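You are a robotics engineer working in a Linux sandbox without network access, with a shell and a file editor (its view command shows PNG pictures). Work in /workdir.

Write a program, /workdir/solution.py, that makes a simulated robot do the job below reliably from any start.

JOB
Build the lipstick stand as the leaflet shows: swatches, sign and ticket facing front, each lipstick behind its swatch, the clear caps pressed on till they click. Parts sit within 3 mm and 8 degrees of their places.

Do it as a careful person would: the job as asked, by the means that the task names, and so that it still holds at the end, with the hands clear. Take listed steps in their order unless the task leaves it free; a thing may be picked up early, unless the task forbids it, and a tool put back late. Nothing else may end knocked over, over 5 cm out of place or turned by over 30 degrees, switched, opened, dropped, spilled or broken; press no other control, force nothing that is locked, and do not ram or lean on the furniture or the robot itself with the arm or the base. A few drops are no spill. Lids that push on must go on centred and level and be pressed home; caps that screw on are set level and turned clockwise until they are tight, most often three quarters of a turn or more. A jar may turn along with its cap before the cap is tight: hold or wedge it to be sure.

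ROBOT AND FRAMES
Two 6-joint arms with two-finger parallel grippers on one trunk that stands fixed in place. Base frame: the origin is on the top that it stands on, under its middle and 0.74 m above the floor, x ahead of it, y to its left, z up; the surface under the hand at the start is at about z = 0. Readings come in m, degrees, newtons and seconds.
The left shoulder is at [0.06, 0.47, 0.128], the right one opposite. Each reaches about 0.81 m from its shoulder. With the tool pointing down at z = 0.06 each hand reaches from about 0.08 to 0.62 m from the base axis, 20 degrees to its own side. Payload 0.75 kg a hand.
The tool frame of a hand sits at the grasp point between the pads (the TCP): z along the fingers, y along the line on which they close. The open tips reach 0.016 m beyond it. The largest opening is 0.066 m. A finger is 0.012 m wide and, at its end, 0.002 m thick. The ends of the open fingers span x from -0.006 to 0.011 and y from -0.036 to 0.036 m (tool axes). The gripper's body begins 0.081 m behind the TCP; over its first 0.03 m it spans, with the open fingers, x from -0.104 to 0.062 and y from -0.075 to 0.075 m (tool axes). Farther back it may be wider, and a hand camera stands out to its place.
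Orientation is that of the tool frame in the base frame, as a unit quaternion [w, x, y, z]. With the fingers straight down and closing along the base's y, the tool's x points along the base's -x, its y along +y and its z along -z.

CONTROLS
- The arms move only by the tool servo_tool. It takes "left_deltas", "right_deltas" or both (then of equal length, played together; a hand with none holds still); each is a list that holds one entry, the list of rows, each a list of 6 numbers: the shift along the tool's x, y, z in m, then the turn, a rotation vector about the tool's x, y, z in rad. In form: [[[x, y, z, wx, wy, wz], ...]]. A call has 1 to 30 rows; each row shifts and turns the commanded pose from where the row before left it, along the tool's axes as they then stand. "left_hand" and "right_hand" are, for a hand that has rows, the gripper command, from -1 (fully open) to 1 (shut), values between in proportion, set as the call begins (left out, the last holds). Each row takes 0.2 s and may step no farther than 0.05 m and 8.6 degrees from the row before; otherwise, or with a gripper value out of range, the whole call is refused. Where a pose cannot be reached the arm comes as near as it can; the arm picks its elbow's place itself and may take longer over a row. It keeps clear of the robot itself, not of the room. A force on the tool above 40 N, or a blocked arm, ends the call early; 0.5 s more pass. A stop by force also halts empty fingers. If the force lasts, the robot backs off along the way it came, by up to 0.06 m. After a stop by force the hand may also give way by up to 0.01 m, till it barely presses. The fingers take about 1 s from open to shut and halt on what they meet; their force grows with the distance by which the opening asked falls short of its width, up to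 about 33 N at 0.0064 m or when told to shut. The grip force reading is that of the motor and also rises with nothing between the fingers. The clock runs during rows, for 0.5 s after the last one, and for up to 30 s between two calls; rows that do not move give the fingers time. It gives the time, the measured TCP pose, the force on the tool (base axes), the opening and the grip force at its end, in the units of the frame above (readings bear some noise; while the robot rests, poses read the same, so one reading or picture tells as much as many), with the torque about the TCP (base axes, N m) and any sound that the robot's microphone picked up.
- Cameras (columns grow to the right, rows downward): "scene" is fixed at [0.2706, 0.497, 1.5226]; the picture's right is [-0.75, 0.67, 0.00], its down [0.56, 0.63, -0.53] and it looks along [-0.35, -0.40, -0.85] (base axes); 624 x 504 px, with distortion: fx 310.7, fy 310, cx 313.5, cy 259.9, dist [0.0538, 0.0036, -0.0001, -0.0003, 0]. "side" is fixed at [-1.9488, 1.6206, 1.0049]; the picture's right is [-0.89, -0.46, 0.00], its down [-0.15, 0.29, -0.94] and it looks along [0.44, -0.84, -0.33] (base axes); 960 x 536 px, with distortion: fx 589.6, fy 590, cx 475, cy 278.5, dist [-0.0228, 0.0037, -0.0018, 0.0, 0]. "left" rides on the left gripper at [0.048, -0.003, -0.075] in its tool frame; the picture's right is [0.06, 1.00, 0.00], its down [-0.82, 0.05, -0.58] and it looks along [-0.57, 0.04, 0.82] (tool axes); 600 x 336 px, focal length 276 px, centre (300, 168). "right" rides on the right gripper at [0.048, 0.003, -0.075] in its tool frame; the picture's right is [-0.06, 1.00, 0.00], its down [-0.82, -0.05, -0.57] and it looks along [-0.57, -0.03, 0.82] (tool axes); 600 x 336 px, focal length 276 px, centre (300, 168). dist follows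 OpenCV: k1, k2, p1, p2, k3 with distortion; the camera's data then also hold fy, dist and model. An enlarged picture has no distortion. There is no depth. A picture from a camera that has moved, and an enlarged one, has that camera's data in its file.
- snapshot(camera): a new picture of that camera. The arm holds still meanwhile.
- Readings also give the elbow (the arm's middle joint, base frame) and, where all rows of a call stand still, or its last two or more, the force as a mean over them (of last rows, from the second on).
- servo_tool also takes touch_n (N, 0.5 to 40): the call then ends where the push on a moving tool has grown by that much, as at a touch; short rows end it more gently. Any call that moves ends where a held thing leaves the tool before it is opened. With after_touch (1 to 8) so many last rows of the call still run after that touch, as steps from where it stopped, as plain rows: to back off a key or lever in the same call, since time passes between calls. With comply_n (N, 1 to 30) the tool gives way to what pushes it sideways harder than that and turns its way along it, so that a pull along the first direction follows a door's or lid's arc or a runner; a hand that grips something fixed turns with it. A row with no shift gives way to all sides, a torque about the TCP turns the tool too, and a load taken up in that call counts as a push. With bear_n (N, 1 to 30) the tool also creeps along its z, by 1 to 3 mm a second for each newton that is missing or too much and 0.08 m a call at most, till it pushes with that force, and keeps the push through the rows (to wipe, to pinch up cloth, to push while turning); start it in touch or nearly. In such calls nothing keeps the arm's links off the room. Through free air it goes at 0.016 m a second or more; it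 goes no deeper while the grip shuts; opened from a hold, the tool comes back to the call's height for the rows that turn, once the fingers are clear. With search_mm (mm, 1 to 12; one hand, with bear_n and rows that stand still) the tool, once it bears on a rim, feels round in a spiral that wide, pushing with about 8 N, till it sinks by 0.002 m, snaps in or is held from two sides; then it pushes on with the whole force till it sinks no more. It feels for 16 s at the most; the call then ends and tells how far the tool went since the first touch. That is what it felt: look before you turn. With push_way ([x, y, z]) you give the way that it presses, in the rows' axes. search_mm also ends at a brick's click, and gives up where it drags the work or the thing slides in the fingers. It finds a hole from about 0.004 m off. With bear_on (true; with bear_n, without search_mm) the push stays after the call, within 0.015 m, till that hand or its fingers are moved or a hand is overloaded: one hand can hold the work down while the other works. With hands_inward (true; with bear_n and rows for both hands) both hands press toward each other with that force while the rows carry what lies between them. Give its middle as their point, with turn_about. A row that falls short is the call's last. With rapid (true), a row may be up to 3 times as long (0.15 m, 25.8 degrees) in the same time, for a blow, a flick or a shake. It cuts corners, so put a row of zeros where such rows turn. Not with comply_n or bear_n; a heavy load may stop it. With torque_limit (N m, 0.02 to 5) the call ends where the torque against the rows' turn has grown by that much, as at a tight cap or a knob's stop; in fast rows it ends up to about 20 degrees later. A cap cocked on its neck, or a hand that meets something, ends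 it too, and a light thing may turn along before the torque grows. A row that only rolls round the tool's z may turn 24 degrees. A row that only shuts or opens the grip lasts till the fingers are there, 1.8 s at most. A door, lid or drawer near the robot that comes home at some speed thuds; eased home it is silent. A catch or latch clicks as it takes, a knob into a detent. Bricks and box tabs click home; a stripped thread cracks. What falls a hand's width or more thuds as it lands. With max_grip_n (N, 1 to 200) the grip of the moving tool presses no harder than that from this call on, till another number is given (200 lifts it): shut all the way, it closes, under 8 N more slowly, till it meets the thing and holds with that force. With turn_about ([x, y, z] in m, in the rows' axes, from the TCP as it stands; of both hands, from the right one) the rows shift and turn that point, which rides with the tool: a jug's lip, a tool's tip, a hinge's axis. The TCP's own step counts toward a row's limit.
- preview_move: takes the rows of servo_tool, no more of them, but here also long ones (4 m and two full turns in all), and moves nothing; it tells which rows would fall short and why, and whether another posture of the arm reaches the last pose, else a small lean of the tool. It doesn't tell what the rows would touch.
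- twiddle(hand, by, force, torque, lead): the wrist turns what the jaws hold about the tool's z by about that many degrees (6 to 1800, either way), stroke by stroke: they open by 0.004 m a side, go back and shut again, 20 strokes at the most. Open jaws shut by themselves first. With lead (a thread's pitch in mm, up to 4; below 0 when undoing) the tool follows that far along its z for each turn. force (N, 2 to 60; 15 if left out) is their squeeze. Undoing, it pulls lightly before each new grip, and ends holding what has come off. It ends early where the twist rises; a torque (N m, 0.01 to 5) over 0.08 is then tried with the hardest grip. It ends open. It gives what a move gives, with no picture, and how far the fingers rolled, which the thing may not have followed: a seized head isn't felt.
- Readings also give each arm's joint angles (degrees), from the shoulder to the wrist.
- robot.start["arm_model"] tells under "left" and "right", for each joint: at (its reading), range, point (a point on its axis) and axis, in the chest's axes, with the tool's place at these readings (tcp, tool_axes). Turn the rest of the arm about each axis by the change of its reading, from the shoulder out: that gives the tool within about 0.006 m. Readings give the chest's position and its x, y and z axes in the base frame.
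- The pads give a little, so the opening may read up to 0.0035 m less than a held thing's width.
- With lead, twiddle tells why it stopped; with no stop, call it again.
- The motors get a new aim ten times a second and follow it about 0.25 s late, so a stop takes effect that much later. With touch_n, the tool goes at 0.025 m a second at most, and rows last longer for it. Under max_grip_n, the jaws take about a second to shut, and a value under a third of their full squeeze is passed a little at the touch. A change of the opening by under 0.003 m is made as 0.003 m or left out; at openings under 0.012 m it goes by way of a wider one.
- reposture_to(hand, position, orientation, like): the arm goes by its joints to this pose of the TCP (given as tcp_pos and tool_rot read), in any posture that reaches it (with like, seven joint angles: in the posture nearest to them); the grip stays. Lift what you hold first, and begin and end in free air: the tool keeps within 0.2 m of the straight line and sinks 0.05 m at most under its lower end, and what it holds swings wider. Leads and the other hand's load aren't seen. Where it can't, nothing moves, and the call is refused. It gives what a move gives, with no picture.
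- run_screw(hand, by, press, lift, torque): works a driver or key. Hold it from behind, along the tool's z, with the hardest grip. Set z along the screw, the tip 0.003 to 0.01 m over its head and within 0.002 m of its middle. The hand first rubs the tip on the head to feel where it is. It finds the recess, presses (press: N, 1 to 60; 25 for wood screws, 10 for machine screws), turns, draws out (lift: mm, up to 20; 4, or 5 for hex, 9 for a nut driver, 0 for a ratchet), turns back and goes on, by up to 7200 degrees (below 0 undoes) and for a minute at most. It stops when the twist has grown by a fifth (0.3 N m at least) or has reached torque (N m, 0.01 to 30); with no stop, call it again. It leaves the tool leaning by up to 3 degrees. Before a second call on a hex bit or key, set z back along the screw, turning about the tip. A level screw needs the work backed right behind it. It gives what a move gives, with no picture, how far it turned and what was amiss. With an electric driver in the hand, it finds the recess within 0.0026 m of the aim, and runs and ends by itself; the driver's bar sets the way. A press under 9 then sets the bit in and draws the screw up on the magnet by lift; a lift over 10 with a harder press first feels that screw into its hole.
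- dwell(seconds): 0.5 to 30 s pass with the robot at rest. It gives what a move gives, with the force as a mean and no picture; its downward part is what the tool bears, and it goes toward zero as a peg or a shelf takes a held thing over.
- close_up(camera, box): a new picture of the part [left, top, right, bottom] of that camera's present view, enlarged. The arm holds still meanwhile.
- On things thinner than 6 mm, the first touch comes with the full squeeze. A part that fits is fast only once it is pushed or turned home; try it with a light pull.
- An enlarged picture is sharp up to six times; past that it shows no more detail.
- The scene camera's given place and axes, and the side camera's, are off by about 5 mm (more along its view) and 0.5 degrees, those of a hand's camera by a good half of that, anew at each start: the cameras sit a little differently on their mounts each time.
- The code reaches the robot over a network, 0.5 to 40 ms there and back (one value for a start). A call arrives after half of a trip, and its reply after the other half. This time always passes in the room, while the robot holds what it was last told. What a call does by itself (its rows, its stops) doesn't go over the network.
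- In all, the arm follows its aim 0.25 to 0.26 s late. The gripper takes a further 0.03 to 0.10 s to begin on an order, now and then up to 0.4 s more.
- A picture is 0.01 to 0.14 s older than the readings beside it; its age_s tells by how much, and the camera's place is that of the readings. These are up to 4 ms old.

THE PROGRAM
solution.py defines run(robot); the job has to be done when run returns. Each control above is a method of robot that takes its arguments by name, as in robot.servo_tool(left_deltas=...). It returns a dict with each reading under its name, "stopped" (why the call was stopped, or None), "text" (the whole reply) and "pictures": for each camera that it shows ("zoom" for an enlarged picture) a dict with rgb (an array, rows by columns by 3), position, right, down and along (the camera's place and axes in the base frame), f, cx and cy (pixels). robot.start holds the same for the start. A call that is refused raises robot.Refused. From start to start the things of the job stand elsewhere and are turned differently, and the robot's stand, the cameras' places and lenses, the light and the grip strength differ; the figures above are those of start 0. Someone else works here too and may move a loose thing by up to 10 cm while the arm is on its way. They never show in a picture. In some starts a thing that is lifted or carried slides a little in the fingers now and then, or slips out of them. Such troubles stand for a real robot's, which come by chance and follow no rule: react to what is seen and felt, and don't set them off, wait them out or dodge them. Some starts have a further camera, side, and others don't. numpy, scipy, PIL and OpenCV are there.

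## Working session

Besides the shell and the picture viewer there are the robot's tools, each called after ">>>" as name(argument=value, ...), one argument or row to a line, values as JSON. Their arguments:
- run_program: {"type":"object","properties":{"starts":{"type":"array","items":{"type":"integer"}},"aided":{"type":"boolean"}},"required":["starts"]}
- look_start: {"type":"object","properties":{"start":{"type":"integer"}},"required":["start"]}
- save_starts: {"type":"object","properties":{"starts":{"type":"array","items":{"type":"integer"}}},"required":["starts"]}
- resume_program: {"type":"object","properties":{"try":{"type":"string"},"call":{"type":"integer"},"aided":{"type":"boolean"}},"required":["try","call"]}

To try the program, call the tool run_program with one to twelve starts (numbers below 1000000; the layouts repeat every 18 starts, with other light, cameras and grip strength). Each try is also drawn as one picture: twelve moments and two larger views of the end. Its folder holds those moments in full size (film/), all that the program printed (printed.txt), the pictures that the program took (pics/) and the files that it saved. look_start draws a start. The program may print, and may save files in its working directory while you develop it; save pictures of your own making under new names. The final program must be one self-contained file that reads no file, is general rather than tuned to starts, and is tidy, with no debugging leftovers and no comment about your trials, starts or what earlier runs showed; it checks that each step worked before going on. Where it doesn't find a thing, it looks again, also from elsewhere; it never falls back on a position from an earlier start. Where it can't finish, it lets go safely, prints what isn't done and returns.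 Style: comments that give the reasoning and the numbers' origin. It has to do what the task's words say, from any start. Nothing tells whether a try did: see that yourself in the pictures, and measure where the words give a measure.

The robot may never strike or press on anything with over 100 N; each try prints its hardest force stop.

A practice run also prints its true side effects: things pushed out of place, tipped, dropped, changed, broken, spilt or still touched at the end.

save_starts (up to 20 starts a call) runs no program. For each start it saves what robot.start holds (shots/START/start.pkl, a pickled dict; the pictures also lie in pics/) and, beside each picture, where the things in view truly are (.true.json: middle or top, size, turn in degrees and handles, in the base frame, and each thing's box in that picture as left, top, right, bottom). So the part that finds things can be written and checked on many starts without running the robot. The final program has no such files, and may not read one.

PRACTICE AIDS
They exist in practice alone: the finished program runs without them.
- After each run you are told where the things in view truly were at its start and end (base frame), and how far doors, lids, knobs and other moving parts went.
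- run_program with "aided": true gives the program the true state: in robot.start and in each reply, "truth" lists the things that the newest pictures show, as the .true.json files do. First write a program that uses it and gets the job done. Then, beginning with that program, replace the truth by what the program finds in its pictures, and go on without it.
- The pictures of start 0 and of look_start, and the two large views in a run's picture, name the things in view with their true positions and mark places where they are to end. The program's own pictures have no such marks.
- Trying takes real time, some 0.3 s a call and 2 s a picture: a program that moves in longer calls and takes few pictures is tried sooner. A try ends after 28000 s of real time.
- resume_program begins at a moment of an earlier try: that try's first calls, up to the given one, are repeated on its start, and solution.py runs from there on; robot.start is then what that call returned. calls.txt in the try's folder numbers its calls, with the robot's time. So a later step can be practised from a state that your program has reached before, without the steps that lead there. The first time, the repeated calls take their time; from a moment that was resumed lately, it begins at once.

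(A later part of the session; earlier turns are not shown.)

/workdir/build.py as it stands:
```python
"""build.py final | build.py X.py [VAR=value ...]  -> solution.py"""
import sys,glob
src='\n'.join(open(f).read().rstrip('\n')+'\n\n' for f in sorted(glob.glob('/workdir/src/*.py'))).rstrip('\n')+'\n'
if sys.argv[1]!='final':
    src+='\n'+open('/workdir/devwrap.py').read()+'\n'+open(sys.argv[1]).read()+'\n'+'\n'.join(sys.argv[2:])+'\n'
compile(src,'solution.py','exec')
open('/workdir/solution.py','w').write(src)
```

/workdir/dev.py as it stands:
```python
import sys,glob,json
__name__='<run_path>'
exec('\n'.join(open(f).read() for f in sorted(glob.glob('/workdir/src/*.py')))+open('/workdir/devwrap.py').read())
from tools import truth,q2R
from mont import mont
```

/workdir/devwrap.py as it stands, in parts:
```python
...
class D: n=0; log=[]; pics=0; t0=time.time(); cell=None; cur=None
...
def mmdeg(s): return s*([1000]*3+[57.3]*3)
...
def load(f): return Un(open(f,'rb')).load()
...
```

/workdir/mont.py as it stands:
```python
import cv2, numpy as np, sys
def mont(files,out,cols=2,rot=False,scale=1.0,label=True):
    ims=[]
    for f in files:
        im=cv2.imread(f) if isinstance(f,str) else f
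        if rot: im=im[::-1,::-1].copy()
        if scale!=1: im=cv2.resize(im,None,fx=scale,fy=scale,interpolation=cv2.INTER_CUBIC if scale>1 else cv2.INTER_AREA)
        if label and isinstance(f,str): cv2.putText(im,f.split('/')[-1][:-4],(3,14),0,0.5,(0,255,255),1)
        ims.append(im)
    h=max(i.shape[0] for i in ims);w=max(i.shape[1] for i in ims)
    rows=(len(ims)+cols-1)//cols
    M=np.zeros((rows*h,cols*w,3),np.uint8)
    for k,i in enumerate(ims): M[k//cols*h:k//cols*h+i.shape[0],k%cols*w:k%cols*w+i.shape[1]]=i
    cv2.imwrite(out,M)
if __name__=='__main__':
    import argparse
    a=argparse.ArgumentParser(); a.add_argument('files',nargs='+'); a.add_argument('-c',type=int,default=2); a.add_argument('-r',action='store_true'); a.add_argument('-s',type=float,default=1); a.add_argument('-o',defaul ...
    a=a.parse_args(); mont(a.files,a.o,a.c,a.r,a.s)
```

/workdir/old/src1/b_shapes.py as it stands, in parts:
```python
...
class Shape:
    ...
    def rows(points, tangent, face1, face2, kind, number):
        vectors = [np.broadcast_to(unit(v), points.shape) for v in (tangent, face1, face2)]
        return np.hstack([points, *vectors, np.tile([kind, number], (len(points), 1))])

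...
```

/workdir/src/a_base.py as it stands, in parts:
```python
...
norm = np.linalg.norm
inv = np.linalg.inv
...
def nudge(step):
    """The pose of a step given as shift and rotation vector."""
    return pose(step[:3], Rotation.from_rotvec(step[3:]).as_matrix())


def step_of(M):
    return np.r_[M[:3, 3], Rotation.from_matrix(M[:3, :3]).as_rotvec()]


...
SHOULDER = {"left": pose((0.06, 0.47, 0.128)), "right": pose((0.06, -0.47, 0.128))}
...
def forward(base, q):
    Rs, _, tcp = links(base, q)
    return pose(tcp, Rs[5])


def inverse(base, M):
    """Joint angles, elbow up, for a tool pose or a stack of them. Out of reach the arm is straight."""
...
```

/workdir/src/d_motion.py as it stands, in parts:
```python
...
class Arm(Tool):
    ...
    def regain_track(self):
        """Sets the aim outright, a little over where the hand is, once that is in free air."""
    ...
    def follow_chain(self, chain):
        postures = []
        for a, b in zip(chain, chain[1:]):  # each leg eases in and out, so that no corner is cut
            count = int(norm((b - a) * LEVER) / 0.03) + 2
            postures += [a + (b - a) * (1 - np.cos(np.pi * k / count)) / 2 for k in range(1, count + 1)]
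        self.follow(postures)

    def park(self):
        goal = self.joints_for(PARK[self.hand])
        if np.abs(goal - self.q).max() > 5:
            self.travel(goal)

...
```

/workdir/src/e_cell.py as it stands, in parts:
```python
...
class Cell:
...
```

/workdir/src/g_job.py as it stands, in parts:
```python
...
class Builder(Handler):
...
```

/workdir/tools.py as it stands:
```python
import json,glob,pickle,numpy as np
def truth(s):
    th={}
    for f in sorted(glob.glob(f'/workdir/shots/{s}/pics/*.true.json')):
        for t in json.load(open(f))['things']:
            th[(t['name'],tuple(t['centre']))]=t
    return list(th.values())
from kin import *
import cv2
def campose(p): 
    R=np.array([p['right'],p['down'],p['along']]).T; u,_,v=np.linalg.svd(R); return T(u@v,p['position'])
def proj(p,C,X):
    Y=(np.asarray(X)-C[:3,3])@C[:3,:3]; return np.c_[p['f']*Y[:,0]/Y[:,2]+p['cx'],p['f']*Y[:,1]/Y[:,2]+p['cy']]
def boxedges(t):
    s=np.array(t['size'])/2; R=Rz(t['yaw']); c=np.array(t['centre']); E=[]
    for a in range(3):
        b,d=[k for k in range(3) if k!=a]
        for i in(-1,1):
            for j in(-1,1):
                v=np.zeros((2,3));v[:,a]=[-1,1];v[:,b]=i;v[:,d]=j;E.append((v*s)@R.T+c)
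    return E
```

```bash
cd /workdir && grep -E "^\[2(1[4-9]|2[0-9]) " runs/020_start11/log.txt | cut -c1-170;  sed -n 220,227p runs/020_start11/calls.txt; grep -E "^\[(68[0-9]|69[0-5]) " runs/020_start9/log.txt | cut -c1-170; cat > t.py <<'E'
from dev import *
for s,a,b in ((11,205,230),(9,600,700)):
    L=pickle.load(open(f'runs/020_start{s}/lags.pkl','rb'))
    for l in L:
        if a<l[6]<b and l[0]=='left': print(l[6],l[0],l[1],l[2],forward(SHOULDER['left'],l[1])[:3,3]*1000,forward(SHOULDER['left'],l[2])[:3,3]*1000)
E
python t.py
```

```text
[214 431s] grip right 0.0 -> 37.4 26.4
[215 433s] slide right 6 dq [ 0.01  0.06  0.15 -0.09 -0.21 -0.05] mm [-0.18 -0.24 -1.06] F [0.5, 0.4, -6.6] w=37.4
[216 439s] follow_chain left 23 dq [-0.4   0.28 -0.45  0.2   0.03 -0.36] mm [ 1.75 -1.17  1.13] F [4.9, -1.4, 2.5] w=65.9
[216 439s] route right True t=1.8 [ 24.14  13.94  33.95 112.56]
[218 449s] follow_chain right 33 dq [-0.3  -0.09  0.04  0.61  0.38 -0.18] mm [-0.13 -1.62  0.67] F [9.7, 15.5, 0.4] w=37.4
[219 450s] slide right 2 dq [-0.11  0.15 -0.18  0.11  0.27  0.06] mm [ 0.41 -0.63 -0.43] F [0.4, 0.0, 1.9] w=37.4
[220 450s]   track right f=276 panel True 1.00 n=45 z=0.7 [ 0.19 -0.19 -0.57 -0.03 -0.05  0.  ]
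[220 450s]   track right f=276 panel False 0.00 n=0 z=0.0 [-0. -0. -0.  0.  0.  0.]
[220 450s]   track right f=276 bar True 0.79 n=175 z=1.1 [-0.64 -0.13  0.5  -0.   -0.13 -0.1 ]
[220 450s] best_views 4 doubt 0.88 t=0.1
[220 450s] route left False t=1.5 [ 50.    23.31 254.91 124.32]
[222 461s] follow_chain left 39 dq [ 0.15 -0.14  0.   -0.39 -0.02  0.36] mm [0.63 0.68 0.52] F [-1.1, 8.1, -0.3] w=65.9
[223 461s]   track left f=735 panel True 1.00 n=82 z=1.0 [-0.79  0.66  0.52  0.2   0.54  0.73]
[223 461s]   track left f=735 bar True 0.75 n=171 z=1.6 [ 0.78 -0.4  -0.53 -0.14  0.04 -0.03]
[223 461s] best_views 7 doubt 0.86 t=0.1
[224 464s] follow_chain left 16 dq [  1.56 -20.    26.74  -5.48 -20.64   9.89] mm [-12.32  23.02  27.57] F [-0.6, 10.0, -0.6] w=65.9
[225 464s]   track left f=652 panel True 0.99 n=91 z=1.0 [-0.24  0.13  0.04  0.01  0.06  0.23]
[225 464s]   track left f=652 bar True 0.76 n=172 z=0.3 [ 0.06 -0.08 -0.02 -0.08 -0.01  0.  ]
[225 464s] best_views 7 doubt 0.64 t=0.1
[226 465s] follow_chain left 7 dq [ -0.68 -11.72  15.24   3.4   -8.8    6.08] mm [-10.53  20.91  34.06] F [-0.6, 9.2, -0.1] w=65.9
[227 465s]   track left f=666 panel True 0.98 n=91 z=0.4 [ 0.01  0.03 -0.01 -0.01  0.01  0.06]
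[227 465s]   track left f=666 bar True 0.77 n=171 z=0.1 [ 0.   -0.03  0.   -0.03 -0.   -0.  ]
[228 466s] slide right 3 dq [ 0.    0.5  -0.87 -0.25  0.31 -0.12] mm [ 1.74  1.21 -0.14] F [-7.2, -9.6, -2.2] w=37.4
220 449.9 s snapshot
221 459.1 s servo_tool
222 461.4 s servo_tool
223 461.4 s close_up
224 463.9 s servo_tool
225 463.9 s close_up
226 464.9 s servo_tool
227 464.9 s close_up
[680 1040s] press 4 dq [-0.05  0.91 -0.08  0.1   0.31 -0.1 ] mm [-0.68 -1.13 -8.55] F [-0.6, -1.3, 1.3] w=19.5
[681 1041s] press 8 dq [-0.09  1.33  0.37  0.19  0.74 -0.23] mm [ -2.62  -4.49 -15.51] F [1.3, 3.3, 3.1] w=19.5
[682 1042s] press 12 dq [-0.19  1.27  0.61  0.23  0.99  0.07] mm [ -3.05  -6.62 -16.43] F [-4.4, -7.4, 3.4] w=19.5
[683 1042s] press 16 dq [-0.21  1.27  0.64  0.32  0.88  0.05] mm [ -3.08  -6.23 -16.63] F [-2.1, -6.6, 9.6] w=19.5
[684 1043s] press 20 dq [-0.27  1.35  0.5   0.47  1.11  0.07] mm [ -3.36  -6.58 -16.73] F [-4.2, -6.6, 13.7] w=19.5
[685 1044s] press 24 dq [-0.26  1.37  0.48  0.47  1.11  0.08] mm [ -3.36  -6.47 -16.82] F [-0.5, 0.5, 19.0] w=19.5
[686 1045s] press 28 dq [-0.31  1.32  0.79  0.52  1.27  0.18] mm [ -4.19  -8.3  -18.14] F [3.9, 7.5, 25.7] w=20.1
[687 1046s] press 32 dq [-0.37  1.34  1.68  0.39  1.08  0.2 ] mm [ -4.83 -11.47 -23.28] F [2.1, 3.8, 24.2] w=19.8
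[687 1046s] HOME False
[687 1046s] seat error cap 12.10 -22.70 3.8
[688 1049s] slide right 12 dq [ 0.09  0.39 -0.44  0.17  0.21 -0.22] mm [-0.8   1.43 -1.39] F [-7.8, -14.0, -6.2] w=19.8
[689 1050s] slide right 2 dq [ 0.05  0.05 -0.15 -0.14 -0.01 -0.02] mm [0.28 0.36 0.47] F [9.9, 17.6, 6.0] w=19.8
[690 1050s]   track right f=276 lipstick True 0.73 n=56 z=2.4 [-1.19  1.26 -1.18  0.7  -0.18 -0.83]
[690 1050s]   track right f=276 cap True 0.54 n=102 z=2.1 [ 1.84  0.36  0.78 -2.16 -1.32  0.89]
[690 1050s] best_views 54 doubt 1.15 t=0.2
[691 1054s] follow_chain left 15 dq [ 0.02 -0.16  0.59 -1.08 -0.61  1.  ] mm [-2.1   0.34 -2.06] F [4.0, -6.6, 0.2] w=66.0
[692 1054s]   track left f=597 lipstick True 0.66 n=38 z=1.8 [-4.48  0.78 -1.39  1.67  3.68 -0.59]
[692 1054s]   track left f=597 cap True 0.77 n=103 z=2.4 [ 1.84 -0.13  5.35  0.21 -3.34  0.37]
[692 1054s] best_views 54 doubt 3.73 t=0.2
[693 1061s] follow_chain left 26 dq [-0.09  0.17 -0.64  0.55  0.39 -1.18] mm [0.44 0.09 0.71] F [-8.7, 5.1, -2.8] w=66.0
[694 1061s]   track left f=352 lipstick True 0.93 n=27 z=1.7 [ 0.17  2.17  2.13 -2.33  0.45  0.53]
[694 1061s]   track left f=352 cap True 0.59 n=102 z=0.4 [-0.06  0.23 -0.1   0.37  0.03 -0.54]
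[694 1061s] best_views 73 doubt 0.94 t=0.2
[694 1061s] route left True t=2.3 [ 21.24  26.67 195.33 237.22]
216 left [ -4.15 -22.01 103.42  -1.24  99.73  -6.7 ] [ -4.58 -21.08 103.15  -1.27 100.11  -6.72] [294.92 448.66 273.82] [296.5 446.7 271.4]
222 left [ -84.54   17.42   88.87   49.68   52.7  -102.59] [ -84.71   17.56   89.65   48.94   53.15 -102.17] [230.28 -38.46 179.54] [227.7 -34.3 171.4]
224 left [ -87.52   49.52   46.3    58.93   86.12 -119.12] [ -85.8    29.76   73.8    52.66   65.55 -108.88] [255.09 -90.67 142.98] [244.2 -65.1 161.8]
226 left [ -84.97   41.27   57.77   49.75   74.26 -115.34] [ -85.8    29.76   73.8    52.66   65.55 -108.88] [256.36 -88.18 135.67] [244.2 -65.1 161.8]
624 left [-30.89  24.9   76.43 -62.99  79.26 108.35] [-30.51  25.27  76.97 -62.43  79.7  107.79] [394.09  66.45 221.2 ] [394.7  70.6 213.6]
626 left [-34.5   30.15  43.06 -38.3  100.57  52.6 ] [-34.25  30.84  43.12 -38.38 101.08  52.5 ] [402.44  86.96 285.84] [404.2  88.5 279.4]
629 left [ -89.08   14.53   87.95   58.14   75.62 -109.54] [ -88.69   14.62   87.76   57.2    75.55 -108.68] [231.51  20.08 228.13] [232.9  20.8 225.8]
652 left [-87.29  42.53  38.52  52.54 104.25 -98.92] [-87.27  42.65  39.43  52.36 104.17 -98.78] [237.7  -35.27 231.24] [237.6 -34.5 225.5]
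655 left [-66.82  -7.83  99.41  19.34  49.9  -14.06] [-66.44  -6.11  98.92  18.64  50.43 -13.08] [280.91  82.62 277.48] [283.9  79.7 266.1]
657 left [-35.72  -0.03 114.55 -66.66  42.67  94.88] [-35.71   0.42 113.89 -65.49  43.5   94.03] [348.05 109.81 193.85] [347.6 109.2 192.4]
691 left [-60.79  -8.51 116.36  18.42  18.87 -14.92] [-60.35  -7.06 116.41  17.07  19.26 -13.3 ] [303.08  77.07 225.41] [305.7  77.4 211.8]
693 left [-32.03  22.76  70.17 -49.06  80.32 116.5 ] [-32.    23.3   70.31 -48.22  80.61 115.99] [403.29  79.86 235.59] [404.   81.8 227.9]
696 left [-77.83   9.27  79.14  31.    72.4  -87.28] [-77.77   9.42  79.02  30.72  72.77 -86.93] [255.39  28.94 261.33] [255.2  29.6 260. ]
```

```bash
cd /workdir && cat > t.py <<'E'
from dev import *
for s in (7,8,9,10,11):
    L=pickle.load(open(f'runs/020_start{s}/lags.pkl','rb')); bad={}
    for l in L:
        A,B=forward(SHOULDER[l[0]],l[1]),forward(SHOULDER[l[0]],l[2]); e=mmdeg(step_of(inv(A)@B))
        b=norm(e[:3])>22 or norm(e[3:])>5
        if b and not bad.get(l[0]): print(s,l[6],l[0],l[1],l[2],B[:3,3]*1000,f'{norm(e[:3]):.0f}mm {norm(e[3:]):.0f}deg')
        bad[l[0]]=b
    E=np.array([[norm(e[:3]),norm(e[3:])] for e in (mmdeg(step_of(inv(forward(SHOULDER[l[0]],l[1]))@forward(SHOULDER[l[0]],l[2]))) for l in L)])
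    print(np.percentile(E,[50,90,97],axis=0).T)
E
python t.py; grep -B12 "upper arm on" runs/020_start9/log.txt | cut -c1-170 | head -14;  grep -B12 -m1 "hand on the other" runs/020_start7/log.txt | cut -c1-170; grep -A12 -B12 -m1 "hand on the other" runs/020_start7/log.txt | tail -12| cut -c1-170
```

```text
7 71 left [-63.07  37.75  48.49 -10.09  59.3   19.72] [-63.22  40.    48.93 -10.01  59.42  19.71] [ 323.3 -117.9  157.4] 29mm 3deg
7 82 left [-62.97  37.89  45.87 -10.84  61.35  20.19] [-62.98  40.27  46.69 -10.74  61.26  20.45] [ 323.6 -118.8  167.3] 33mm 3deg
7 85 left [-62.94  37.25  47.29 -10.99  60.11  20.02] [-63.01  39.75  47.91 -10.7   60.37  19.96] [ 323.2 -117.9  166.2] 33mm 3deg
7 88 left [-62.94  36.03  50.11 -11.18  58.31  20.76] [-62.97  38.42  50.27 -10.92  58.61  20.57] [ 322.6 -115.8  167.6] 29mm 3deg
7 259 left [-62.01  30.31  44.3   -4.79  85.31  18.28] [-62.08  32.33  45.05  -4.9   85.4   18.53] [308.5 -35.3 224.9] 25mm 3deg
7 271 left [-62.28  30.81  43.45  -4.68  84.84  17.93] [-62.19  32.81  45.2   -4.71  84.54  18.01] [309.7 -38.4 220.1] 30mm 3deg
7 331 right [71.2  27.18 58.49 -8.95 82.89 47.05] [71.1  29.21 59.17 -9.22 82.85 47.03] [261.4  20.2 174.2] 23mm 3deg
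7 352 right [ 71.36  22.    77.27 -13.47  59.6   37.92] [ 71.45  23.99  77.77 -13.63  60.08  38.07] [268.5  23.  131.6] 22mm 3deg
7 886 right [67.45 25.71 54.55 -3.63 89.8  14.28] [67.37 28.73 53.63 -3.64 90.94 13.86] [270.8   2.7 204.2] 23mm 3deg
7 956 right [67.63 24.87 54.8  -4.91 88.47 20.54] [67.58 27.43 54.6  -4.96 89.19 20.42] [273.9   3.1 211.6] 23mm 3deg
7 992 right [ 66.96  33.59  39.56  -4.26 101.61  21.86] [ 66.94  36.3   39.43  -4.3  102.1   21.35] [278.8   6.5 209.2] 24mm 3deg
7 1025 right [ 65.51  46.33  17.86  -0.46 118.19  20.47] [ 65.49  49.31  16.98  -0.74 118.71  20.34] [279.4   5.7 199.8] 23mm 3deg
7 1052 right [ 65.31  48.61  11.96  -0.27 121.34  20.57] [ 66.62  50.21  15.47  -0.24 121.21  21.25] [266.3   5.5 199.2] 32mm 5deg
7 1064 right [ 65.86  42.95  26.42  -2.55 111.81  16.68] [ 67.16  43.29  29.63  -2.73 111.92  17.53] [269.7   5.1 194.6] 22mm 4deg
7 1070 right [ 65.37  43.19  25.38  -2.76 111.98  16.55] [ 66.72  43.21  29.11  -2.81 111.76  17.47] [274.1   4.7 197.7] 22mm 4deg
7 1073 right [ 65.12  41.22  24.98  -2.75 111.63  16.52] [ 66.63  44.03  24.4   -2.87 114.11  17.36] [275.3   5.3 213. ] 27mm 5deg
7 1105 left [-88.2   32.37  59.14  50.94  91.64 -83.04] [-100.45   37.53   44.72   48.79  100.65  -91.65] [113.  -56.8 236.7] 123mm 10deg
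7 1131 right [ 61.66 -23.59 171.3  -46.32  45.24 -55.97] [ 65.18 -15.79 156.15 -33.72  55.37 -49.2 ] [ 199.3 -386.1   27.4] 61mm 17deg
[[  9.57  21.38 113.91]
 [  1.43   2.85   7.17]]
8 64 left [-57.77  35.01  49.87   0.01  79.56   1.71] [-57.85  37.59  49.43  -0.11  80.19   2.05] [365.3 -16.5 150. ] 24mm 3deg
8 75 left [-58.12  34.32  51.05   0.12  77.94   1.98] [-57.89  36.74  51.38   0.06  78.27   2.05] [365.5 -16.4 148.3] 27mm 3deg
8 78 left [-58.19  34.39  51.09   0.27  77.86   1.9 ] [-57.92  36.83  51.61   0.22  78.15   2.  ] [365.5 -16.  146.1] 28mm 3deg
8 80 left [-57.98  34.47  51.83   0.04  77.68   2.04] [-57.89  37.14  51.65   0.11  78.01   1.99] [365.7 -16.4 142.8] 26mm 3deg
8 84 left [-58.01  33.92  52.78   0.03  76.96   2.36] [-57.85  36.32  52.76   0.08  77.21   2.34] [365.3 -15.3 145. ] 24mm 3deg
8 150 right [ 68.36  35.86  61.68   0.77  80.44 -49.47] [ 68.23  38.25  61.75   0.92  80.55 -49.51] [252.3  20.   74.7] 23mm 3deg
8 155 right [ 68.51  35.79  61.75   0.72  80.2  -49.33] [ 68.47  38.37  61.66   0.8   80.53 -49.4 ] [250.7  21.   74. ] 23mm 3deg
8 170 right [ 68.19  35.68  60.76   0.56  80.01 -49.4 ] [ 68.37  38.27  61.23   0.54  80.17 -49.45] [253.6  23.3  77.1] 27mm 3deg
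8 173 right [ 68.13  35.78  61.7    0.95  80.1  -49.74] [ 68.23  38.35  61.63   0.54  80.4  -49.35] [253.9  20.4  74.4] 23mm 3deg
8 219 right [ 63.93  31.27  70.39  12.22  71.44 -59.26] [ 63.96  33.91  70.04  12.01  71.98 -59.11] [254.3  17.7  76. ] 23mm 3deg
8 225 right [ 63.8   31.26  70.26  11.96  71.27 -59.18] [ 64.04  33.85  70.16  11.88  71.45 -58.96] [254.7  18.9  76. ] 23mm 3deg
8 243 right [ 64.07  30.67  71.48  11.34  70.24 -57.65] [ 64.21  33.19  71.27  11.23  70.62 -57.38] [254.5  16.8  75.8] 22mm 3deg
8 251 right [ 62.8   27.65  67.64  10.99  76.78 -57.55] [ 63.12  29.63  68.55  10.85  76.45 -57.5 ] [261.    7.3 121. ] 23mm 3deg
8 273 right [ 61.83  38.67  48.68  10.    85.42 -56.73] [ 62.    41.02  49.34   9.46  85.4  -56.68] [292.6  37.1 116.6] 27mm 3deg
8 277 right [ 61.85  38.54  48.97   9.76  85.19 -56.92] [ 61.99  41.09  49.82   9.71  85.19 -56.77] [291.5  36.6 113.5] 30mm 3deg
8 466 right [67.32 25.12 74.84  5.74 47.75 -8.27] [67.44 27.27 74.98  5.26 47.74 -7.77] [271.5  74.5 131.2] 23mm 2deg
8 474 right [67.37 25.12 73.83  5.29 49.12 -7.72] [67.52 27.27 73.84  5.   49.21 -7.49] [271.2  74.8 136.4] 22mm 2deg
8 487 right [67.45 24.95 75.54  4.34 46.81 -5.16] [67.74 27.21 75.21  3.89 47.56 -4.72] [271.8  73.8 130.3] 22mm 3deg
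8 510 right [65.6  24.68 71.62 -2.   60.36  7.53] [65.96 27.11 72.18 -2.42 60.38  7.87] [293.   34.4 132.1] 27mm 3deg
8 532 right [61.37 20.24 79.66 -0.64 57.85  3.5 ] [61.54 22.45 80.2  -0.66 57.96  3.42] [313.8  -5.8 128.3] 24mm 3deg
8 567 right [ 74.78  28.87  73.04 -11.41  59.49  35.8 ] [ 75.11  31.1   73.13 -11.69  59.53  36.27] [236.   56.3  91.9] 22mm 2deg
8 569 right [ 74.88  28.71  73.39 -11.61  59.12  36.11] [ 75.09  31.1   73.11 -11.64  59.7   36.21] [236.   55.8  91.8] 22mm 3deg
8 595 right [ 76.62  23.83  72.48 -11.31  65.23  36.95] [ 76.69  25.72  73.69 -11.61  64.68  37.37] [218.7  42.8 134.8] 25mm 2deg
8 620 right [ 71.23  23.39  82.29 -10.77  55.43  33.22] [ 71.31  25.49  82.77 -10.59  55.42  33.04] [256.9  17.8  90. ] 23mm 3deg
8 631 right [ 72.5   17.77  82.63 -10.01  60.83  32.89] [ 72.39  19.57  83.79 -10.19  60.4   33.13] [242.2   2.4 132.2] 23mm 3deg
8 640 right [  27.92  -15.62  150.15   16.24   62.56 -146.45] [  26.39  -18.74  146.74   15.03   68.89 -145.94] [ 166.4 -363.3   60.6] 25mm 0deg
8 658 right [  -1.25  -26.45  125.6     8.11   87.28 -148.8 ] [  -1.68  -24.95  120.42    8.27   91.62 -148.8 ] [ 262.8 -447.2  200.6] 23mm 1deg
8 665 right [ 82.8    1.84 109.26  -2.75  91.47 122.39] [ 81.87   0.21 106.51  -3.63  95.65 120.79] [ 111.  -202.   157.2] 25mm 1deg
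8 669 right [  11.36  -15.18  144.03   20.57   78.12 -146.32] [  10.05  -17.22  140.07   19.78   83.85 -145.25] [ 183.3 -379.9  101. ] 26mm 0deg
[[ 9.86 25.23 85.64]
 [ 1.38  2.83  4.  ]]
9 69 left [ -52.61   44.98   40.89  -32.64   57.34 -132.39] [ -52.62   47.27   41.56  -32.45   57.5  -132.  ] [ 395.7 -118.2  153.7] 32mm 3deg
9 74 left [ -52.7    44.68   42.96  -33.12   55.83 -131.49] [ -52.61   47.72   42.42  -32.69   56.57 -131.9 ] [ 396.5 -118.6  144.2] 34mm 3deg
9 107 left [-47.58  28.89  61.4  -12.14  76.38  45.55] [-47.63  30.96  61.8  -12.    76.54  45.71] [395.9  41.8 148. ] 22mm 3deg
9 113 left [-48.14  29.27  60.67 -11.65  76.93  45.06] [-48.    31.69  60.71 -11.8   77.28  45.28] [394.6  38.8 146.8] 23mm 3deg
9 119 left [-47.62  29.13  60.41 -12.21  77.01  45.43] [-47.8   31.62  60.2  -11.8   77.87  45.19] [395.9  40.1 150.1] 23mm 3deg
9 147 left [-90.04  36.31  57.02  41.31  75.81 -84.97] [-89.83  38.44  57.38  40.79  75.82 -84.73] [188.2 -95.4 144.5] 24mm 3deg
9 154 right [ 59.43  29.39  73.35  -1.98  73.72 -33.01] [ 59.73  31.76  73.58  -2.16  73.87 -32.68] [318.8 -40.9  72.6] 22mm 3deg
9 169 right [ 59.98  27.75  67.23  -1.86  81.65 -33.01] [ 59.81  29.84  68.15  -1.88  81.63 -32.92] [316.9 -41.3 117.1] 23mm 3deg
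9 188 left [-84.94  35.21  55.88  41.28  70.84 -91.47] [-85.08  37.73  55.96  41.31  70.95 -91.94] [ 234.4 -103.5  163.5] 26mm 2deg
9 193 right [ 55.54  33.55  57.6   -1.37  85.49 -37.23] [ 55.55  35.98  57.56  -1.36  85.98 -37.12] [361.4 -39.  117.3] 22mm 3deg
9 195 right [ 55.6   33.41  58.98  -1.64  84.77 -37.19] [ 55.5   35.6   59.36  -1.45  84.69 -37.45] [360.7 -41.4 111.4] 22mm 3deg
9 223 left [ -49.51   38.26   34.31  -21.16   82.71 -139.23] [ -49.55   40.41   34.7   -21.02   82.98 -139.44] [396.  -33.6 222.1] 26mm 3deg
9 236 left [ -49.94   35.96   39.78  -20.54   78.7  -139.37] [ -50.11   38.64   39.    -20.2    79.69 -139.56] [393.8 -35.1 216.6] 25mm 3deg
9 242 left [ -50.25   35.46   40.53  -20.08   78.12 -139.22] [ -50.37   37.52   41.14  -19.72   78.07 -139.68] [392.6 -35.  216.2] 26mm 3deg
9 244 left [ -49.86   35.77   40.02  -20.65   78.54 -139.16] [ -50.09   38.48   39.43  -20.2    79.22 -139.4 ] [394.3 -35.3 216.1] 26mm 3deg
9 263 left [ -47.46   29.06   46.74  -21.78   78.94 -136.44] [ -47.78   31.82   46.24  -21.31   79.63 -136.57] [394.   -4.3 241.7] 26mm 3deg
9 287 right [ 49.79  29.63  46.2    7.01  89.36 -42.47] [ 49.53  31.12  48.44   7.17  88.75 -42.99] [392.6 -41.8 214.2] 27mm 3deg
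9 290 right [ 49.65  29.54  46.25   7.    89.32 -42.37] [ 49.66  30.95  48.58   6.97  88.62 -42.4 ] [392.1 -41.6 214.9] 27mm 3deg
9 423 right [ 68.3   20.61  79.24 -16.54  61.66  40.26] [ 68.2   22.07  80.6  -16.63  61.61  40.5 ] [298.6  -8.9 132.6] 22mm 3deg
9 446 left [-69.08  24.55  83.05  28.87  54.93 -67.43] [-69.16  26.74  83.38  28.39  55.2  -67.13] [320.6   4.6  91.1] 23mm 3deg
9 464 left [-69.31  24.7   82.26  28.49  55.87 -66.74] [-69.12  27.01  82.41  27.8   56.14 -66.11] [320.7   3.5  92.9] 24mm 3deg
9 581 right [ 61.58  28.23  54.52 -11.86  76.88  28.92] [ 61.76  30.12  55.3  -11.9   77.19  29.41] [360.7   5.1 194.9] 24mm 3deg
9 659 right [60.59 32.99 44.9  -6.97 89.06 21.3 ] [60.42 34.53 46.38 -6.84 88.89 21.28] [352.6  -2.7 193.4] 23mm 3deg
9 699 right [59.24 37.29 37.84 -2.87 95.39 21.06] [59.29 38.8  39.27 -2.89 95.34 20.96] [350.1  -1.3 188.1] 23mm 3deg
9 782 right [ 56.25 -29.05 180.73  -3.21  46.44 -12.44] [ 55.84 -16.   149.71  -1.5   62.81 -11.53] [ 139.7 -360.8   34.2] 163mm 3deg
9 939 left [-83.2   39.13  44.52  45.42  99.61 -68.84] [-30.07  20.62  90.85  25.62  16.24  50.13] [592.2 189.8 160.8] 400mm 86deg
9 942 right [ 55.54  26.42  58.49   4.51  79.13 140.58] [ 55.74  28.68  59.06   4.24  79.21 140.93] [352.8 -14.3 180.2] 25mm 3deg
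9 949 right [ 55.56  26.27  58.04   4.56  78.56 140.55] [ 55.68  28.17  59.07   4.21  78.55 140.86] [354.4 -13.3 185.5] 24mm 3deg
9 953 right [ 55.66  26.31  57.96   4.11  79.14 140.94] [ 55.81  28.62  58.56   3.88  79.21 141.29] [354.1 -13.4 183.7] 26mm 3deg
9 1010 right [ 59.11  26.62  57.43   1.3   76.33 149.54] [ 58.77  29.89  56.63   1.48  77.81 149.72] [343.4   7.1 184.2] 28mm 4deg
9 1021 right [ 58.83  29.62  52.22   0.61  83.17 146.89] [ 58.86  32.79  52.4    0.51  83.85 147.39] [342.8   1.5 176.8] 32mm 4deg
9 1060 right [ 60.03  34.05  43.46  -2.21  92.5  148.56] [ 59.73  37.31  43.01  -2.1   93.35 148.84] [342.2  -1.  182.3] 29mm 4deg
9 1064 right [ 59.84  33.99  43.33  -2.25  92.41 148.56] [ 59.77  37.18  43.11  -2.16  93.16 148.87] [342.2  -0.7 183.1] 30mm 4deg
9 1066 right [ 59.86  33.92  43.42  -2.14  92.4  148.57] [ 59.81  37.37  42.76  -2.22  93.1  148.91] [342.7   0.5 183.3] 30mm 4deg
9 1096 right [ 60.25  42.33  24.55  -3.75 104.25 146.18] [ 60.24  46.68  22.9   -3.57 105.57 146.54] [347.    7.9 196.2] 34mm 4deg
9 1125 right [ 58.88  34.16  43.64  -1.29  91.94 144.07] [ 58.91  37.41  43.11  -1.46  92.99 144.29] [347.5  -3.  180.9] 29mm 4deg
9 1157 right [ 57.09  41.17  27.25   3.68 103.69  98.66] [ 57.33  46.    24.1    3.33 105.88  99.35] [349.4   1.9 196.5] 31mm 4deg
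9 1168 right [ 59.67  41.75  28.12  -3.15 103.4  101.16] [ 59.64  45.61  27.52  -2.83 104.44 101.32] [347.2   1.3 182.8] 34mm 4deg
9 1171 right [ 59.68  41.87  28.04  -2.95 103.5  101.19] [ 59.61  45.67  26.73  -3.02 104.78 101.37] [348.1   1.2 186.2] 30mm 4deg
9 1175 right [ 59.7   43.19  27.34  -3.16 103.95 101.07] [ 59.63  45.98  27.09  -3.06 105.05 101.39] [347.4   0.1 181.4] 26mm 4deg
9 1178 right [ 59.68  41.84  28.96  -2.94 103.   101.03] [ 59.65  45.21  28.96  -3.12 103.7  101.35] [347.6   0.3 179.3] 33mm 4deg
9 1194 right [ 59.9   44.18  22.5   -3.29 106.46 101.08] [ 59.59  46.56  23.08  -2.95 106.98 101.1 ] [347.9   1.1 196. ] 26mm 3deg
9 1207 right [ 59.58  46.67  19.88  -3.41 107.27  99.92] [ 59.49  51.78  15.34  -3.41 110.44  99.96] [352.7   4.7 183.9] 27mm 4deg
9 1211 right [ 59.54  46.67  20.23  -3.32 106.82  99.75] [ 59.5   53.51  13.33  -3.73 111.    99.72] [354.7   6.4 176.9] 33mm 4deg
9 1243 right [ 59.1   42.93  28.43  -2.11 102.48 100.  ] [ 59.04  45.96  28.35  -2.17 103.2   99.87] [351.7   2.  175.2] 29mm 4deg
9 1269 right [ 58.9   45.56  22.25  -2.2  106.44  99.63] [ 59.06  49.62  20.4   -2.12 108.21 100.1 ] [351.6   2.8 179.7] 30mm 4deg
[[10.47 28.69 32.46]
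 [ 1.54  3.18  3.99]]
10 69 left [-58.95  39.78  44.46  -5.84  65.65  21.3 ] [-59.06  42.29  44.36  -5.78  66.06  21.39] [371.9 -86.  150.5] 28mm 3deg
10 86 left [-57.97  31.14  54.69  -6.36  64.81  22.66] [-58.1   33.51  54.42  -6.21  64.83  22.73] [364.1 -55.5 179.4] 23mm 2deg
10 160 right [ 64.92  27.28  67.22   0.03  79.96 -39.19] [ 65.06  29.16  68.64   0.29  79.32 -39.36] [272.4 -10.9 120.6] 25mm 3deg
10 171 right [ 62.94  32.41  57.23   0.39  85.72 -41.99] [ 62.9   35.2   56.91   0.49  86.16 -41.67] [298.9   0.6 127.9] 24mm 3deg
10 192 right [ 62.26  35.96  52.21  -2.24  87.94 -42.08] [ 62.52  37.94  53.46  -2.3   87.5  -42.03] [314.2   1.4 120.9] 25mm 3deg
10 199 right [ 62.52  35.69  53.99  -2.06  87.87 -41.67] [ 62.57  38.29  53.86  -2.26  88.27 -41.73] [311.7  -2.  115.5] 23mm 3deg
10 204 right [ 62.3   35.52  54.1   -2.3   88.25 -41.91] [ 62.46  38.2   54.42  -2.19  88.13 -41.83] [311.7  -3.8 113.4] 27mm 3deg
10 207 right [ 62.34  35.39  54.25  -2.08  88.1  -41.86] [ 62.45  38.08  54.53  -2.19  88.13 -41.84] [311.6  -4.2 113.9] 26mm 3deg
10 211 right [ 62.33  35.39  53.14  -2.02  88.08 -41.84] [ 62.42  37.91  54.01  -2.2   88.13 -41.89] [312.8  -2.6 118.2] 28mm 3deg
10 231 right [ 62.36  35.82  54.11  -1.65  86.65 -42.74] [ 62.42  38.45  54.2   -1.4   86.67 -43.03] [312.3   2.5 112.2] 25mm 3deg
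10 264 left [-55.9   19.48  67.8   -7.72  64.09  25.37] [-55.86  21.84  67.83  -7.61  64.32  25.68] [351.7  -2.6 208. ] 24mm 3deg
10 269 left [-56.12  19.25  68.24  -7.11  63.6   25.19] [-56.09  21.41  68.51  -6.85  63.69  25.07] [351.4  -1.8 208.2] 23mm 3deg
10 272 left [-56.23  19.58  66.95  -7.06  64.62  24.71] [-55.79  21.75  67.7   -7.3   64.47  25.4 ] [352.9  -1.6 209.4] 26mm 3deg
10 306 right [67.27 26.16 69.98 -9.17 59.8  25.81] [67.6  28.51 69.86 -8.96 60.53 25.7 ] [300.3  42.  135.1] 24mm 3deg
10 337 right [64.82 23.75 62.82 -6.58 78.79 35.42] [64.71 25.41 64.46 -6.4  78.21 35.61] [303.6  -5.4 179.7] 25mm 3deg
10 362 right [57.27 12.25 91.99  1.12 49.28 -2.74] [57.38 14.14 92.78  1.69 49.38 -3.23] [325.1 -47.5 134.1] 22mm 3deg
10 383 right [57.6   6.26 91.72  0.34 55.17 -1.97] [57.83  8.2  92.58  0.4  55.09 -1.8 ] [313.8 -64.3 178. ] 22mm 3deg
10 436 right [ 73.35  18.95  80.32 -12.03  58.45  33.41] [ 73.17  21.02  81.02 -11.57  58.44  33.25] [244.5  22.1 139.1] 24mm 3deg
10 459 right [ 68.92  17.51  91.33 -11.57  49.09  30.03] [ 68.77  19.47  92.02 -10.93  49.13  29.91] [268.8 -11.5  95.1] 22mm 3deg
10 525 right [67.21 27.01 55.9  -7.57 74.04 22.67] [67.36 29.3  56.18 -7.56 74.13 22.98] [301.8  44.2 198.3] 25mm 3deg
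10 533 right [67.24 26.8  55.25 -7.91 74.12 23.17] [67.38 28.85 56.33 -7.62 73.96 23.32] [301.7  43.8 202.1] 27mm 3deg
10 552 right [67.43 27.36 54.31 -7.85 75.37 22.73] [67.35 29.27 55.32 -7.54 75.18 22.94] [301.6  43.1 203. ] 25mm 3deg
10 603 right [ 64.84  50.04  17.06  -0.64 107.81  19.17] [ 64.85  49.51  23.05  -0.2  104.84  19.15] [299.6  38.8 167.6] 25mm 3deg
10 606 right [ 64.82  48.74  19.74  -0.63 106.23  18.93] [ 64.85  49.52  23.45  -0.21 104.58  19.25] [299.7  38.9 165.4] 27mm 3deg
10 613 right [ 64.87  50.58  14.98  -0.86 108.28  18.8 ] [ 64.91  49.18  22.92  -0.32 104.48  19.24] [300.   40.  171.6] 26mm 3deg
10 643 right [ 64.2   40.65  31.71  -0.12 101.73  22.75] [ 64.15  42.1   33.36   0.25 101.15  22.99] [298.1  23.4 186.4] 22mm 3deg
10 649 right [ 64.17  44.61  24.39   0.03 105.56  23.03] [ 64.12  46.16  26.31   0.33 104.86  22.85] [300.5  28.3 183.4] 25mm 3deg
10 693 left [ -89.58   26.48   54.22   37.48   94.5  -107.28] [-87.56  19.1   63.73  26.71  97.45 -75.02] [168.   25.3 250.6] 52mm 35deg
10 700 right [-115.58   33.39  179.85 -178.02   40.     20.52] [ 61.81 -19.63 152.72   0.15  48.95  20.6 ] [ 138.9 -322.    26.2] 275mm 5deg
10 736 right [ 61.27  50.21  18.13   6.25 121.78  27.15] [ 61.06  48.84  25.56   6.1  117.83  26.61] [291.2 -13.1 166.8] 22mm 2deg
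[[ 9.64 23.52 27.31]
 [ 1.18  2.66  3.01]]
11 102 left [-52.6   37.09  57.33 -38.25  54.33  56.05] [-52.54  39.51  57.18 -37.4   54.86  55.7 ] [367.  -93.7 144.1] 28mm 3deg
11 105 left [-52.68  36.87  56.76 -37.69  54.48  55.6 ] [-52.45  38.9   57.7  -37.6   54.49  56.16] [367.5 -92.7 148.1] 29mm 3deg
11 107 left [-52.73  36.96  56.67 -37.59  54.54  55.84] [-52.47  39.38  57.43 -37.74  54.48  56.08] [367.7 -93.8 144.9] 32mm 3deg
11 113 left [-52.7   36.91  57.23 -38.16  54.42  56.05] [-52.52  39.28  57.31 -37.58  54.57  55.7 ] [367.4 -94.  146.4] 28mm 3deg
11 115 left [-52.56  37.09  56.96 -37.82  54.54  55.68] [-52.53  39.45  56.94 -37.58  54.88  55.6 ] [367.1 -94.5 146.7] 27mm 3deg
11 118 left [-52.36  37.01  56.82 -38.46  54.58  56.23] [-52.31  38.85  57.86 -38.25  54.47  56.43] [367.5 -92.6 148.7] 28mm 3deg
11 126 left [-49.11  28.9   67.08 -40.58  55.6   59.73] [-49.26  31.01  66.94 -39.89  55.92  59.11] [368.8 -51.1 171.5] 23mm 3deg
11 195 right [ 64.39  33.79  64.5   -3.71  78.19 -27.43] [ 64.23  36.54  64.93  -3.44  77.83 -27.74] [298.1  -3.8  74.3] 28mm 3deg
11 205 right [ 64.58  32.58  57.83  -3.74  86.25 -27.13] [ 64.29  34.69  59.55  -3.42  85.33 -27.31] [296.6  -5.9 119. ] 29mm 3deg
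11 218 right [ 61.44  35.44  50.77  -3.13  90.6  -28.97] [ 60.92  38.24  50.83  -2.47  91.04 -29.45] [326.3  -8.9 131.9] 27mm 3deg
11 224 left [ -87.52   49.52   46.3    58.93   86.12 -119.12] [ -85.8    29.76   73.8    52.66   65.55 -108.88] [244.2 -65.1 161.8] 34mm 22deg
11 229 right [ 60.32  36.38  52.49  -3.51  87.14 -30.2 ] [ 60.06  39.82  51.62  -3.37  87.9  -30.57] [339.9  -7.6 113.1] 28mm 3deg
[[ 14.35 136.76 203.91]
 [  1.71  18.51  52.22]]
[762 1178s] route left True t=1.7 [ 24.96  22.69 241.66 239.39]
[764 1188s] follow_chain left 36 dq [-0.15 -0.46  0.57  0.38 -0.31  0.18] mm [-0.45  0.94  1.73] F [2.7, -14.5, 4.0] w=66.0
[765 1188s]   track left f=605 lipstick False 0.12 n=52 z=0.1 [ 0. -0. -0.  0.  0.  0.]
[765 1188s]   track left f=605 cap False 0.43 n=84 z=0.7 [ 0. -0.  0.  0.  0. -0.]
[765 1188s] best_views 63 doubt 1.93 t=0.2
[766 1191s] follow_chain left 7 dq [ 0.03 -0.53  1.09 -0.12 -0.76 -0.06] mm [ 0.01  0.49 -1.09] F [-1.0, 11.4, -2.7] w=66.0
[767 1191s]   track left f=597 lipstick False 0.00 n=47 z=0.4 [-0. -0.  0. -0. -0. -0.]
[767 1191s]   track left f=597 cap True 0.63 n=103 z=1.2 [-0.12  0.62 -0.59  1.02 -0.91 -1.03]
[767 1191s] route left True t=1.5 [ 41.25  50.   191.4  254.  ]
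[769 1202s] follow_chain left 43 dq [ 0.22  1.05 -1.57  0.07  0.61  0.42] mm [4.88 0.79 3.67] F [5.2, -0.4, 3.5] w=66.0
[770 1206s] slide right 16 dq [-0.08 -4.36 11.58 -0.04 -6.38 -0.46] mm [ -0.12   0.59 -13.57] F [6.9, 11.4, 0.7] w=19.5
[782 1218s] settle right 12 calls [-188.31 -299.71 -157.31]
[783 1220s] STOP stopped in row 11 (right hand): the arm was blocked (upper arm on something outside); the commanded pose is now the measured one
[783 1220s] TROUBLE cap of the back left lipstick the right arm was stopped: stopped in row 11 (right hand): the arm was blocked (upper arm on something outside); the com
[1093 1690s] route left False t=0.7 [ 24.52  47.42 211.22 222.29]
[1094 1692s] follow_chain left 2 dq [ 0.   -0.12  0.21 -0.03 -0.2  -0.23] mm [ 0.04 -0.09 -0.07] F [-1.7, -10.2, 3.4] w=66.1
[1095 1692s]   track left f=460 lipstick False 0.24 n=54 z=2.0 [0. 0. 0. 0. 0. 0.]
[1095 1692s]   track left f=460 cap True 0.68 n=111 z=0.9 [ 0.13  0.15 -0.01  0.19 -0.23 -1.42]
[1095 1692s] best_views 44 doubt 1.88 t=0.1
[1095 1692s] route left False t=0.6 [ 24.35  47.85 211.09 216.16]
[1095 1692s] route left False t=1.1 [ 24.35  24.83 211.09 231.69]
[1095 1692s] route left False t=0.8 [ 24.35  30.02 211.09 221.06]
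[1095 1692s] route left False t=0.6 [ 24.35  44.28 211.09 213.33]
[1095 1692s] route left False t=0.8 [ 24.35  36.65 211.09 210.94]
[1095 1692s] route left False t=0.6 [ 24.35  50.   211.09 222.97]
[1096 1699s] slide right 7 dq [ 0.16 -3.39  8.38 -0.23 -3.33 -0.05] mm [-2.79 -2.42 -6.92] F [-4.1, -7.8, -2.9] w=19.3
[1097 1701s] STOP stopped in row 5 (right hand): the force on the tool passed its limit at 46 N (the readings are from after the stop) (hand on the other arm); the comman
[1097 1701s] TROUBLE cap of the back left lipstick the right arm was stopped: stopped in row 5 (right hand): the force on the tool passed its limit at 46 N (the readings 
[1098 1702s] grip left 63.8 -> 63.8 0.1
[1099 1703s] slide left 5 dq [-3.91 -0.56  2.78 -2.24 -3.17  2.53] mm [-38.11 -11.45 -13.19] F [3.7, 15.1, -3.8] w=66.1
[1100 1705s] slide right 6 dq [-0.57 -0.88 -0.7   0.08 -0.79  3.71] mm [5.42 2.71 8.55] F [1.8, 2.9, -4.0] w=19.3
[1102 1712s] follow_chain right 25 dq [-1.16 -2.89  5.48  0.03 -3.19 -1.24] mm [ 8.6  -3.45  1.17] F [-2.2, -5.6, 0.0] w=19.3
[1103 1713s] slide right 2 dq [-0.55 -1.86  3.32 -0.25 -1.43 -0.56] mm [ 4.09 -3.43  1.88] F [-1.5, -3.3, 1.0] w=19.3
[1104 1713s]   track right f=276 lipstick False 0.37 n=63 z=0.4 [ 0. -0.  0. -0. -0.  0.]
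[1104 1713s]   track right f=276 cap True 0.62 n=100 z=0.6 [-0.17  0.01  0.19 -0.14  0.09  0.94]
[1104 1713s] best_views 72 doubt 1.55 t=0.1
[1105 1714s] follow_chain left 7 dq [-12.14   3.45 -15.54  -1.61   9.22  -8.25] mm [-113.65  -27.9    43.43] F [-1.6, -6.5, 3.8] w=66.1
[1106 1714s]   track left f=819 lipstick False 0.25 n=48 z=1.7 [-0. -0. -0. -0.  0.  0.]
[1106 1714s]   track left f=819 cap True 0.55 n=120 z=2.6 [-0.63 -0.63 -1.92 -0.02  0.32  0.12]
```

```bash
cd /workdir && cat > x6.py <<'E'
def run(robot):
    D.robot=robot
    c=Builder(robot); L,R=c.arms
    def rows_to(arm,Q):
        M=arm.command; rows=[]
        for q in Q:
            s=step_of(inv(M)@forward(SHOULDER[arm.hand],q)); rows.append(s.tolist()); M=M@nudge(s)
        return rows
    def prev(arm,Q):
        t=time.time(); r=robot.preview_move(**{arm.hand+'_deltas':[rows_to(arm,Q)]})
        print('PREVIEW',{k:v for k,v in r.items() if k not in('text','truth')},r['text'][:600],f'{time.time()-t:.2f}s')
    for a in c.arms: a.regain_track()
    for a in c.arms: a.park()
    c.explored=True
    a=np.array([-84.54,17.42,88.87,49.68,52.7,-102.59]); b=np.array([-87.52,49.52,46.3,58.93,86.12,-119.12])
    mid=np.array([-84.5,10,70,49.68,70,-102.59])
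    L.follow_chain([L.q,mid,a])
    prev(L,np.linspace(a,b,10))
    prev(L,np.linspace(a,mid,5))
    old=Cell.call
    def call(self,ctl,**k):
        r=old(self,ctl,**k); print([l for l in r['text'].split('\n') if not l.startswith(('left_','right_','chest','clock'))][:4]); return r
    Cell.call=call
    L.follow_chain([L.q,b]); print(L.q,inverse(SHOULDER['left'],L.command))
    Cell.call=old
    a=np.array([27.92,-15.62,150.15,16.24,62.56,-146.45])
    prev(R,np.linspace(R.q,a,10))
    prev(R,np.linspace(R.q,[45,0,160,0,50,0],10))
    prev(R,np.linspace(R.q,[100,10,100,0,70,0],10))
E
python build.py x6.py
```

```text
(no output)
```

>>> run_program(
  starts=[11],
  aided=true,
)

```text
start 11: the program ran to its end; ended at 18 s after 12 calls; force stops 0; side effects: none; picture: runs/021_start11/film.png
truly, at the start (base frame, m): lipstick stand plinth middle [0.305, -0.012, 0.011], turned -95.0 degrees; stepped side panel middle [0.341, 0.21, 0.066], turned -90.0 degrees; stepped side panel middle [0.341, 0.15, 0.066], turned -90.0 degrees; pale swatch bar middle [0.339, -0.345, 0.008], turned -104.0 degrees; dark swatch bar middle [0.429, -0.364, 0.008], turned -94.0 degrees; header sign middle [0.453, 0.23, 0.047], turned -90.0 degrees; price ticket middle [0.336, 0.29, 0.028], turned -90.0 degrees; white swab cup middle [0.138, 0.133, 0.021], turned -85.0 degrees; grey swab cup middle [0.133, 0.239, 0.021], turned -101.0 degrees; beige lipstick middle [0.143, -0.265, 0.034], turned -67.0 degrees; pink lipstick middle [0.333, -0.208, 0.034], turned -99.0 degrees; orange lipstick middle [0.252, -0.443, 0.034], turned -99.0 degrees; red lipstick middle [0.275, -0.194, 0.034], turned -118.0 degrees; purple lipstick middle [0.169, -0.376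, 0.034], turned -72.0 degrees; brown lipstick middle [0.27, -0.293, 0.034], turned -92.0 degrees; eye brush middle [0.266, 0.492, 0.013], turned -90.0 degrees
truly, at the end (base frame, m): lipstick stand plinth middle [0.305, -0.012, 0.011], turned -95.0 degrees; stepped side panel middle [0.341, 0.21, 0.066], turned -90.0 degrees; stepped side panel middle [0.341, 0.15, 0.066], turned -90.0 degrees; pale swatch bar middle [0.339, -0.345, 0.008], turned -104.0 degrees; dark swatch bar middle [0.429, -0.364, 0.008], turned -94.0 degrees; header sign middle [0.453, 0.23, 0.047], turned -90.0 degrees; price ticket middle [0.336, 0.29, 0.028], turned -90.0 degrees; white swab cup middle [0.138, 0.133, 0.021], turned -85.0 degrees; grey swab cup middle [0.133, 0.239, 0.021], turned -101.0 degrees; beige lipstick middle [0.143, -0.265, 0.034], turned -67.0 degrees; pink lipstick middle [0.333, -0.208, 0.034], turned -99.0 degrees; orange lipstick middle [0.252, -0.443, 0.034], turned -99.0 degrees; red lipstick middle [0.275, -0.194, 0.034], turned -118.0 degrees; purple lipstick middle [0.169, -0.376, 0.034], turned -72.0 degrees; brown lipstick middle [0.27, -0.293, 0.034], turned -92.0 degrees; lipstick stand leaflet middle [0.588, -0.284, 0.133], turned -95.0 degrees
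PREVIEW {'stopped': None, 'every row is in reach': '', 'pictures': {}} every row is in reach 0.06s
PREVIEW {'stopped': None, 'every row is in reach': '', 'pictures': {}} every row is in reach 0.08s
["left joints allow a turn about the tool's z of: [290.0, -50.0]"]
[ -87.54   49.82   45.7    58.94   86.42 -118.93] [ -87.67   49.02   45.62   59.48   86.26 -119.19]
PREVIEW {'stopped': None, 'right hand would fall short': "row 10 (row 10: the arm would meet the robot's body; short by 0.031 m and 15.0 degrees; no clear posture reaches the last pose from here)", 'pictures': {}} right hand would fall short: row 10 (row 10: the arm would meet the robot's body; short by 0.031 m and 15.0 degrees; no clear posture reaches the last pose from here) 0.29s
PREVIEW {'stopped': None, 'right hand would fall short': "row 9, 10 (row 9: the arm would meet the robot's body; short by 0.019 m and 2.0 degrees; no clear posture reaches the last pose from here)", 'pictures': {}} right hand would fall short: row 9, 10 (row 9: the arm would meet the robot's body; short by 0.019 m and 2.0 degrees; no clear posture reaches the last pose from here) 0.11s
PREVIEW {'stopped': None, 'right hand would fall short': 'row 7, 8, 9, 10 (row 7: the arm would meet the other arm; short by 0.022 m and 3.0 degrees; no clear posture reaches the last pose from here; it does with the tool turned by [9.0, 12.0, 0.0] degrees about the base axes)', 'pictures': {}} right hand would fall short: row 7, 8, 9, 10 (row 7: the arm would meet the other arm; short by 0.022 m and 3.0 degrees; no clear posture reaches the last pose from here; it does with the tool turned by [9.0, 12.0, 0.0] degrees about the base axes) 0.14s
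```

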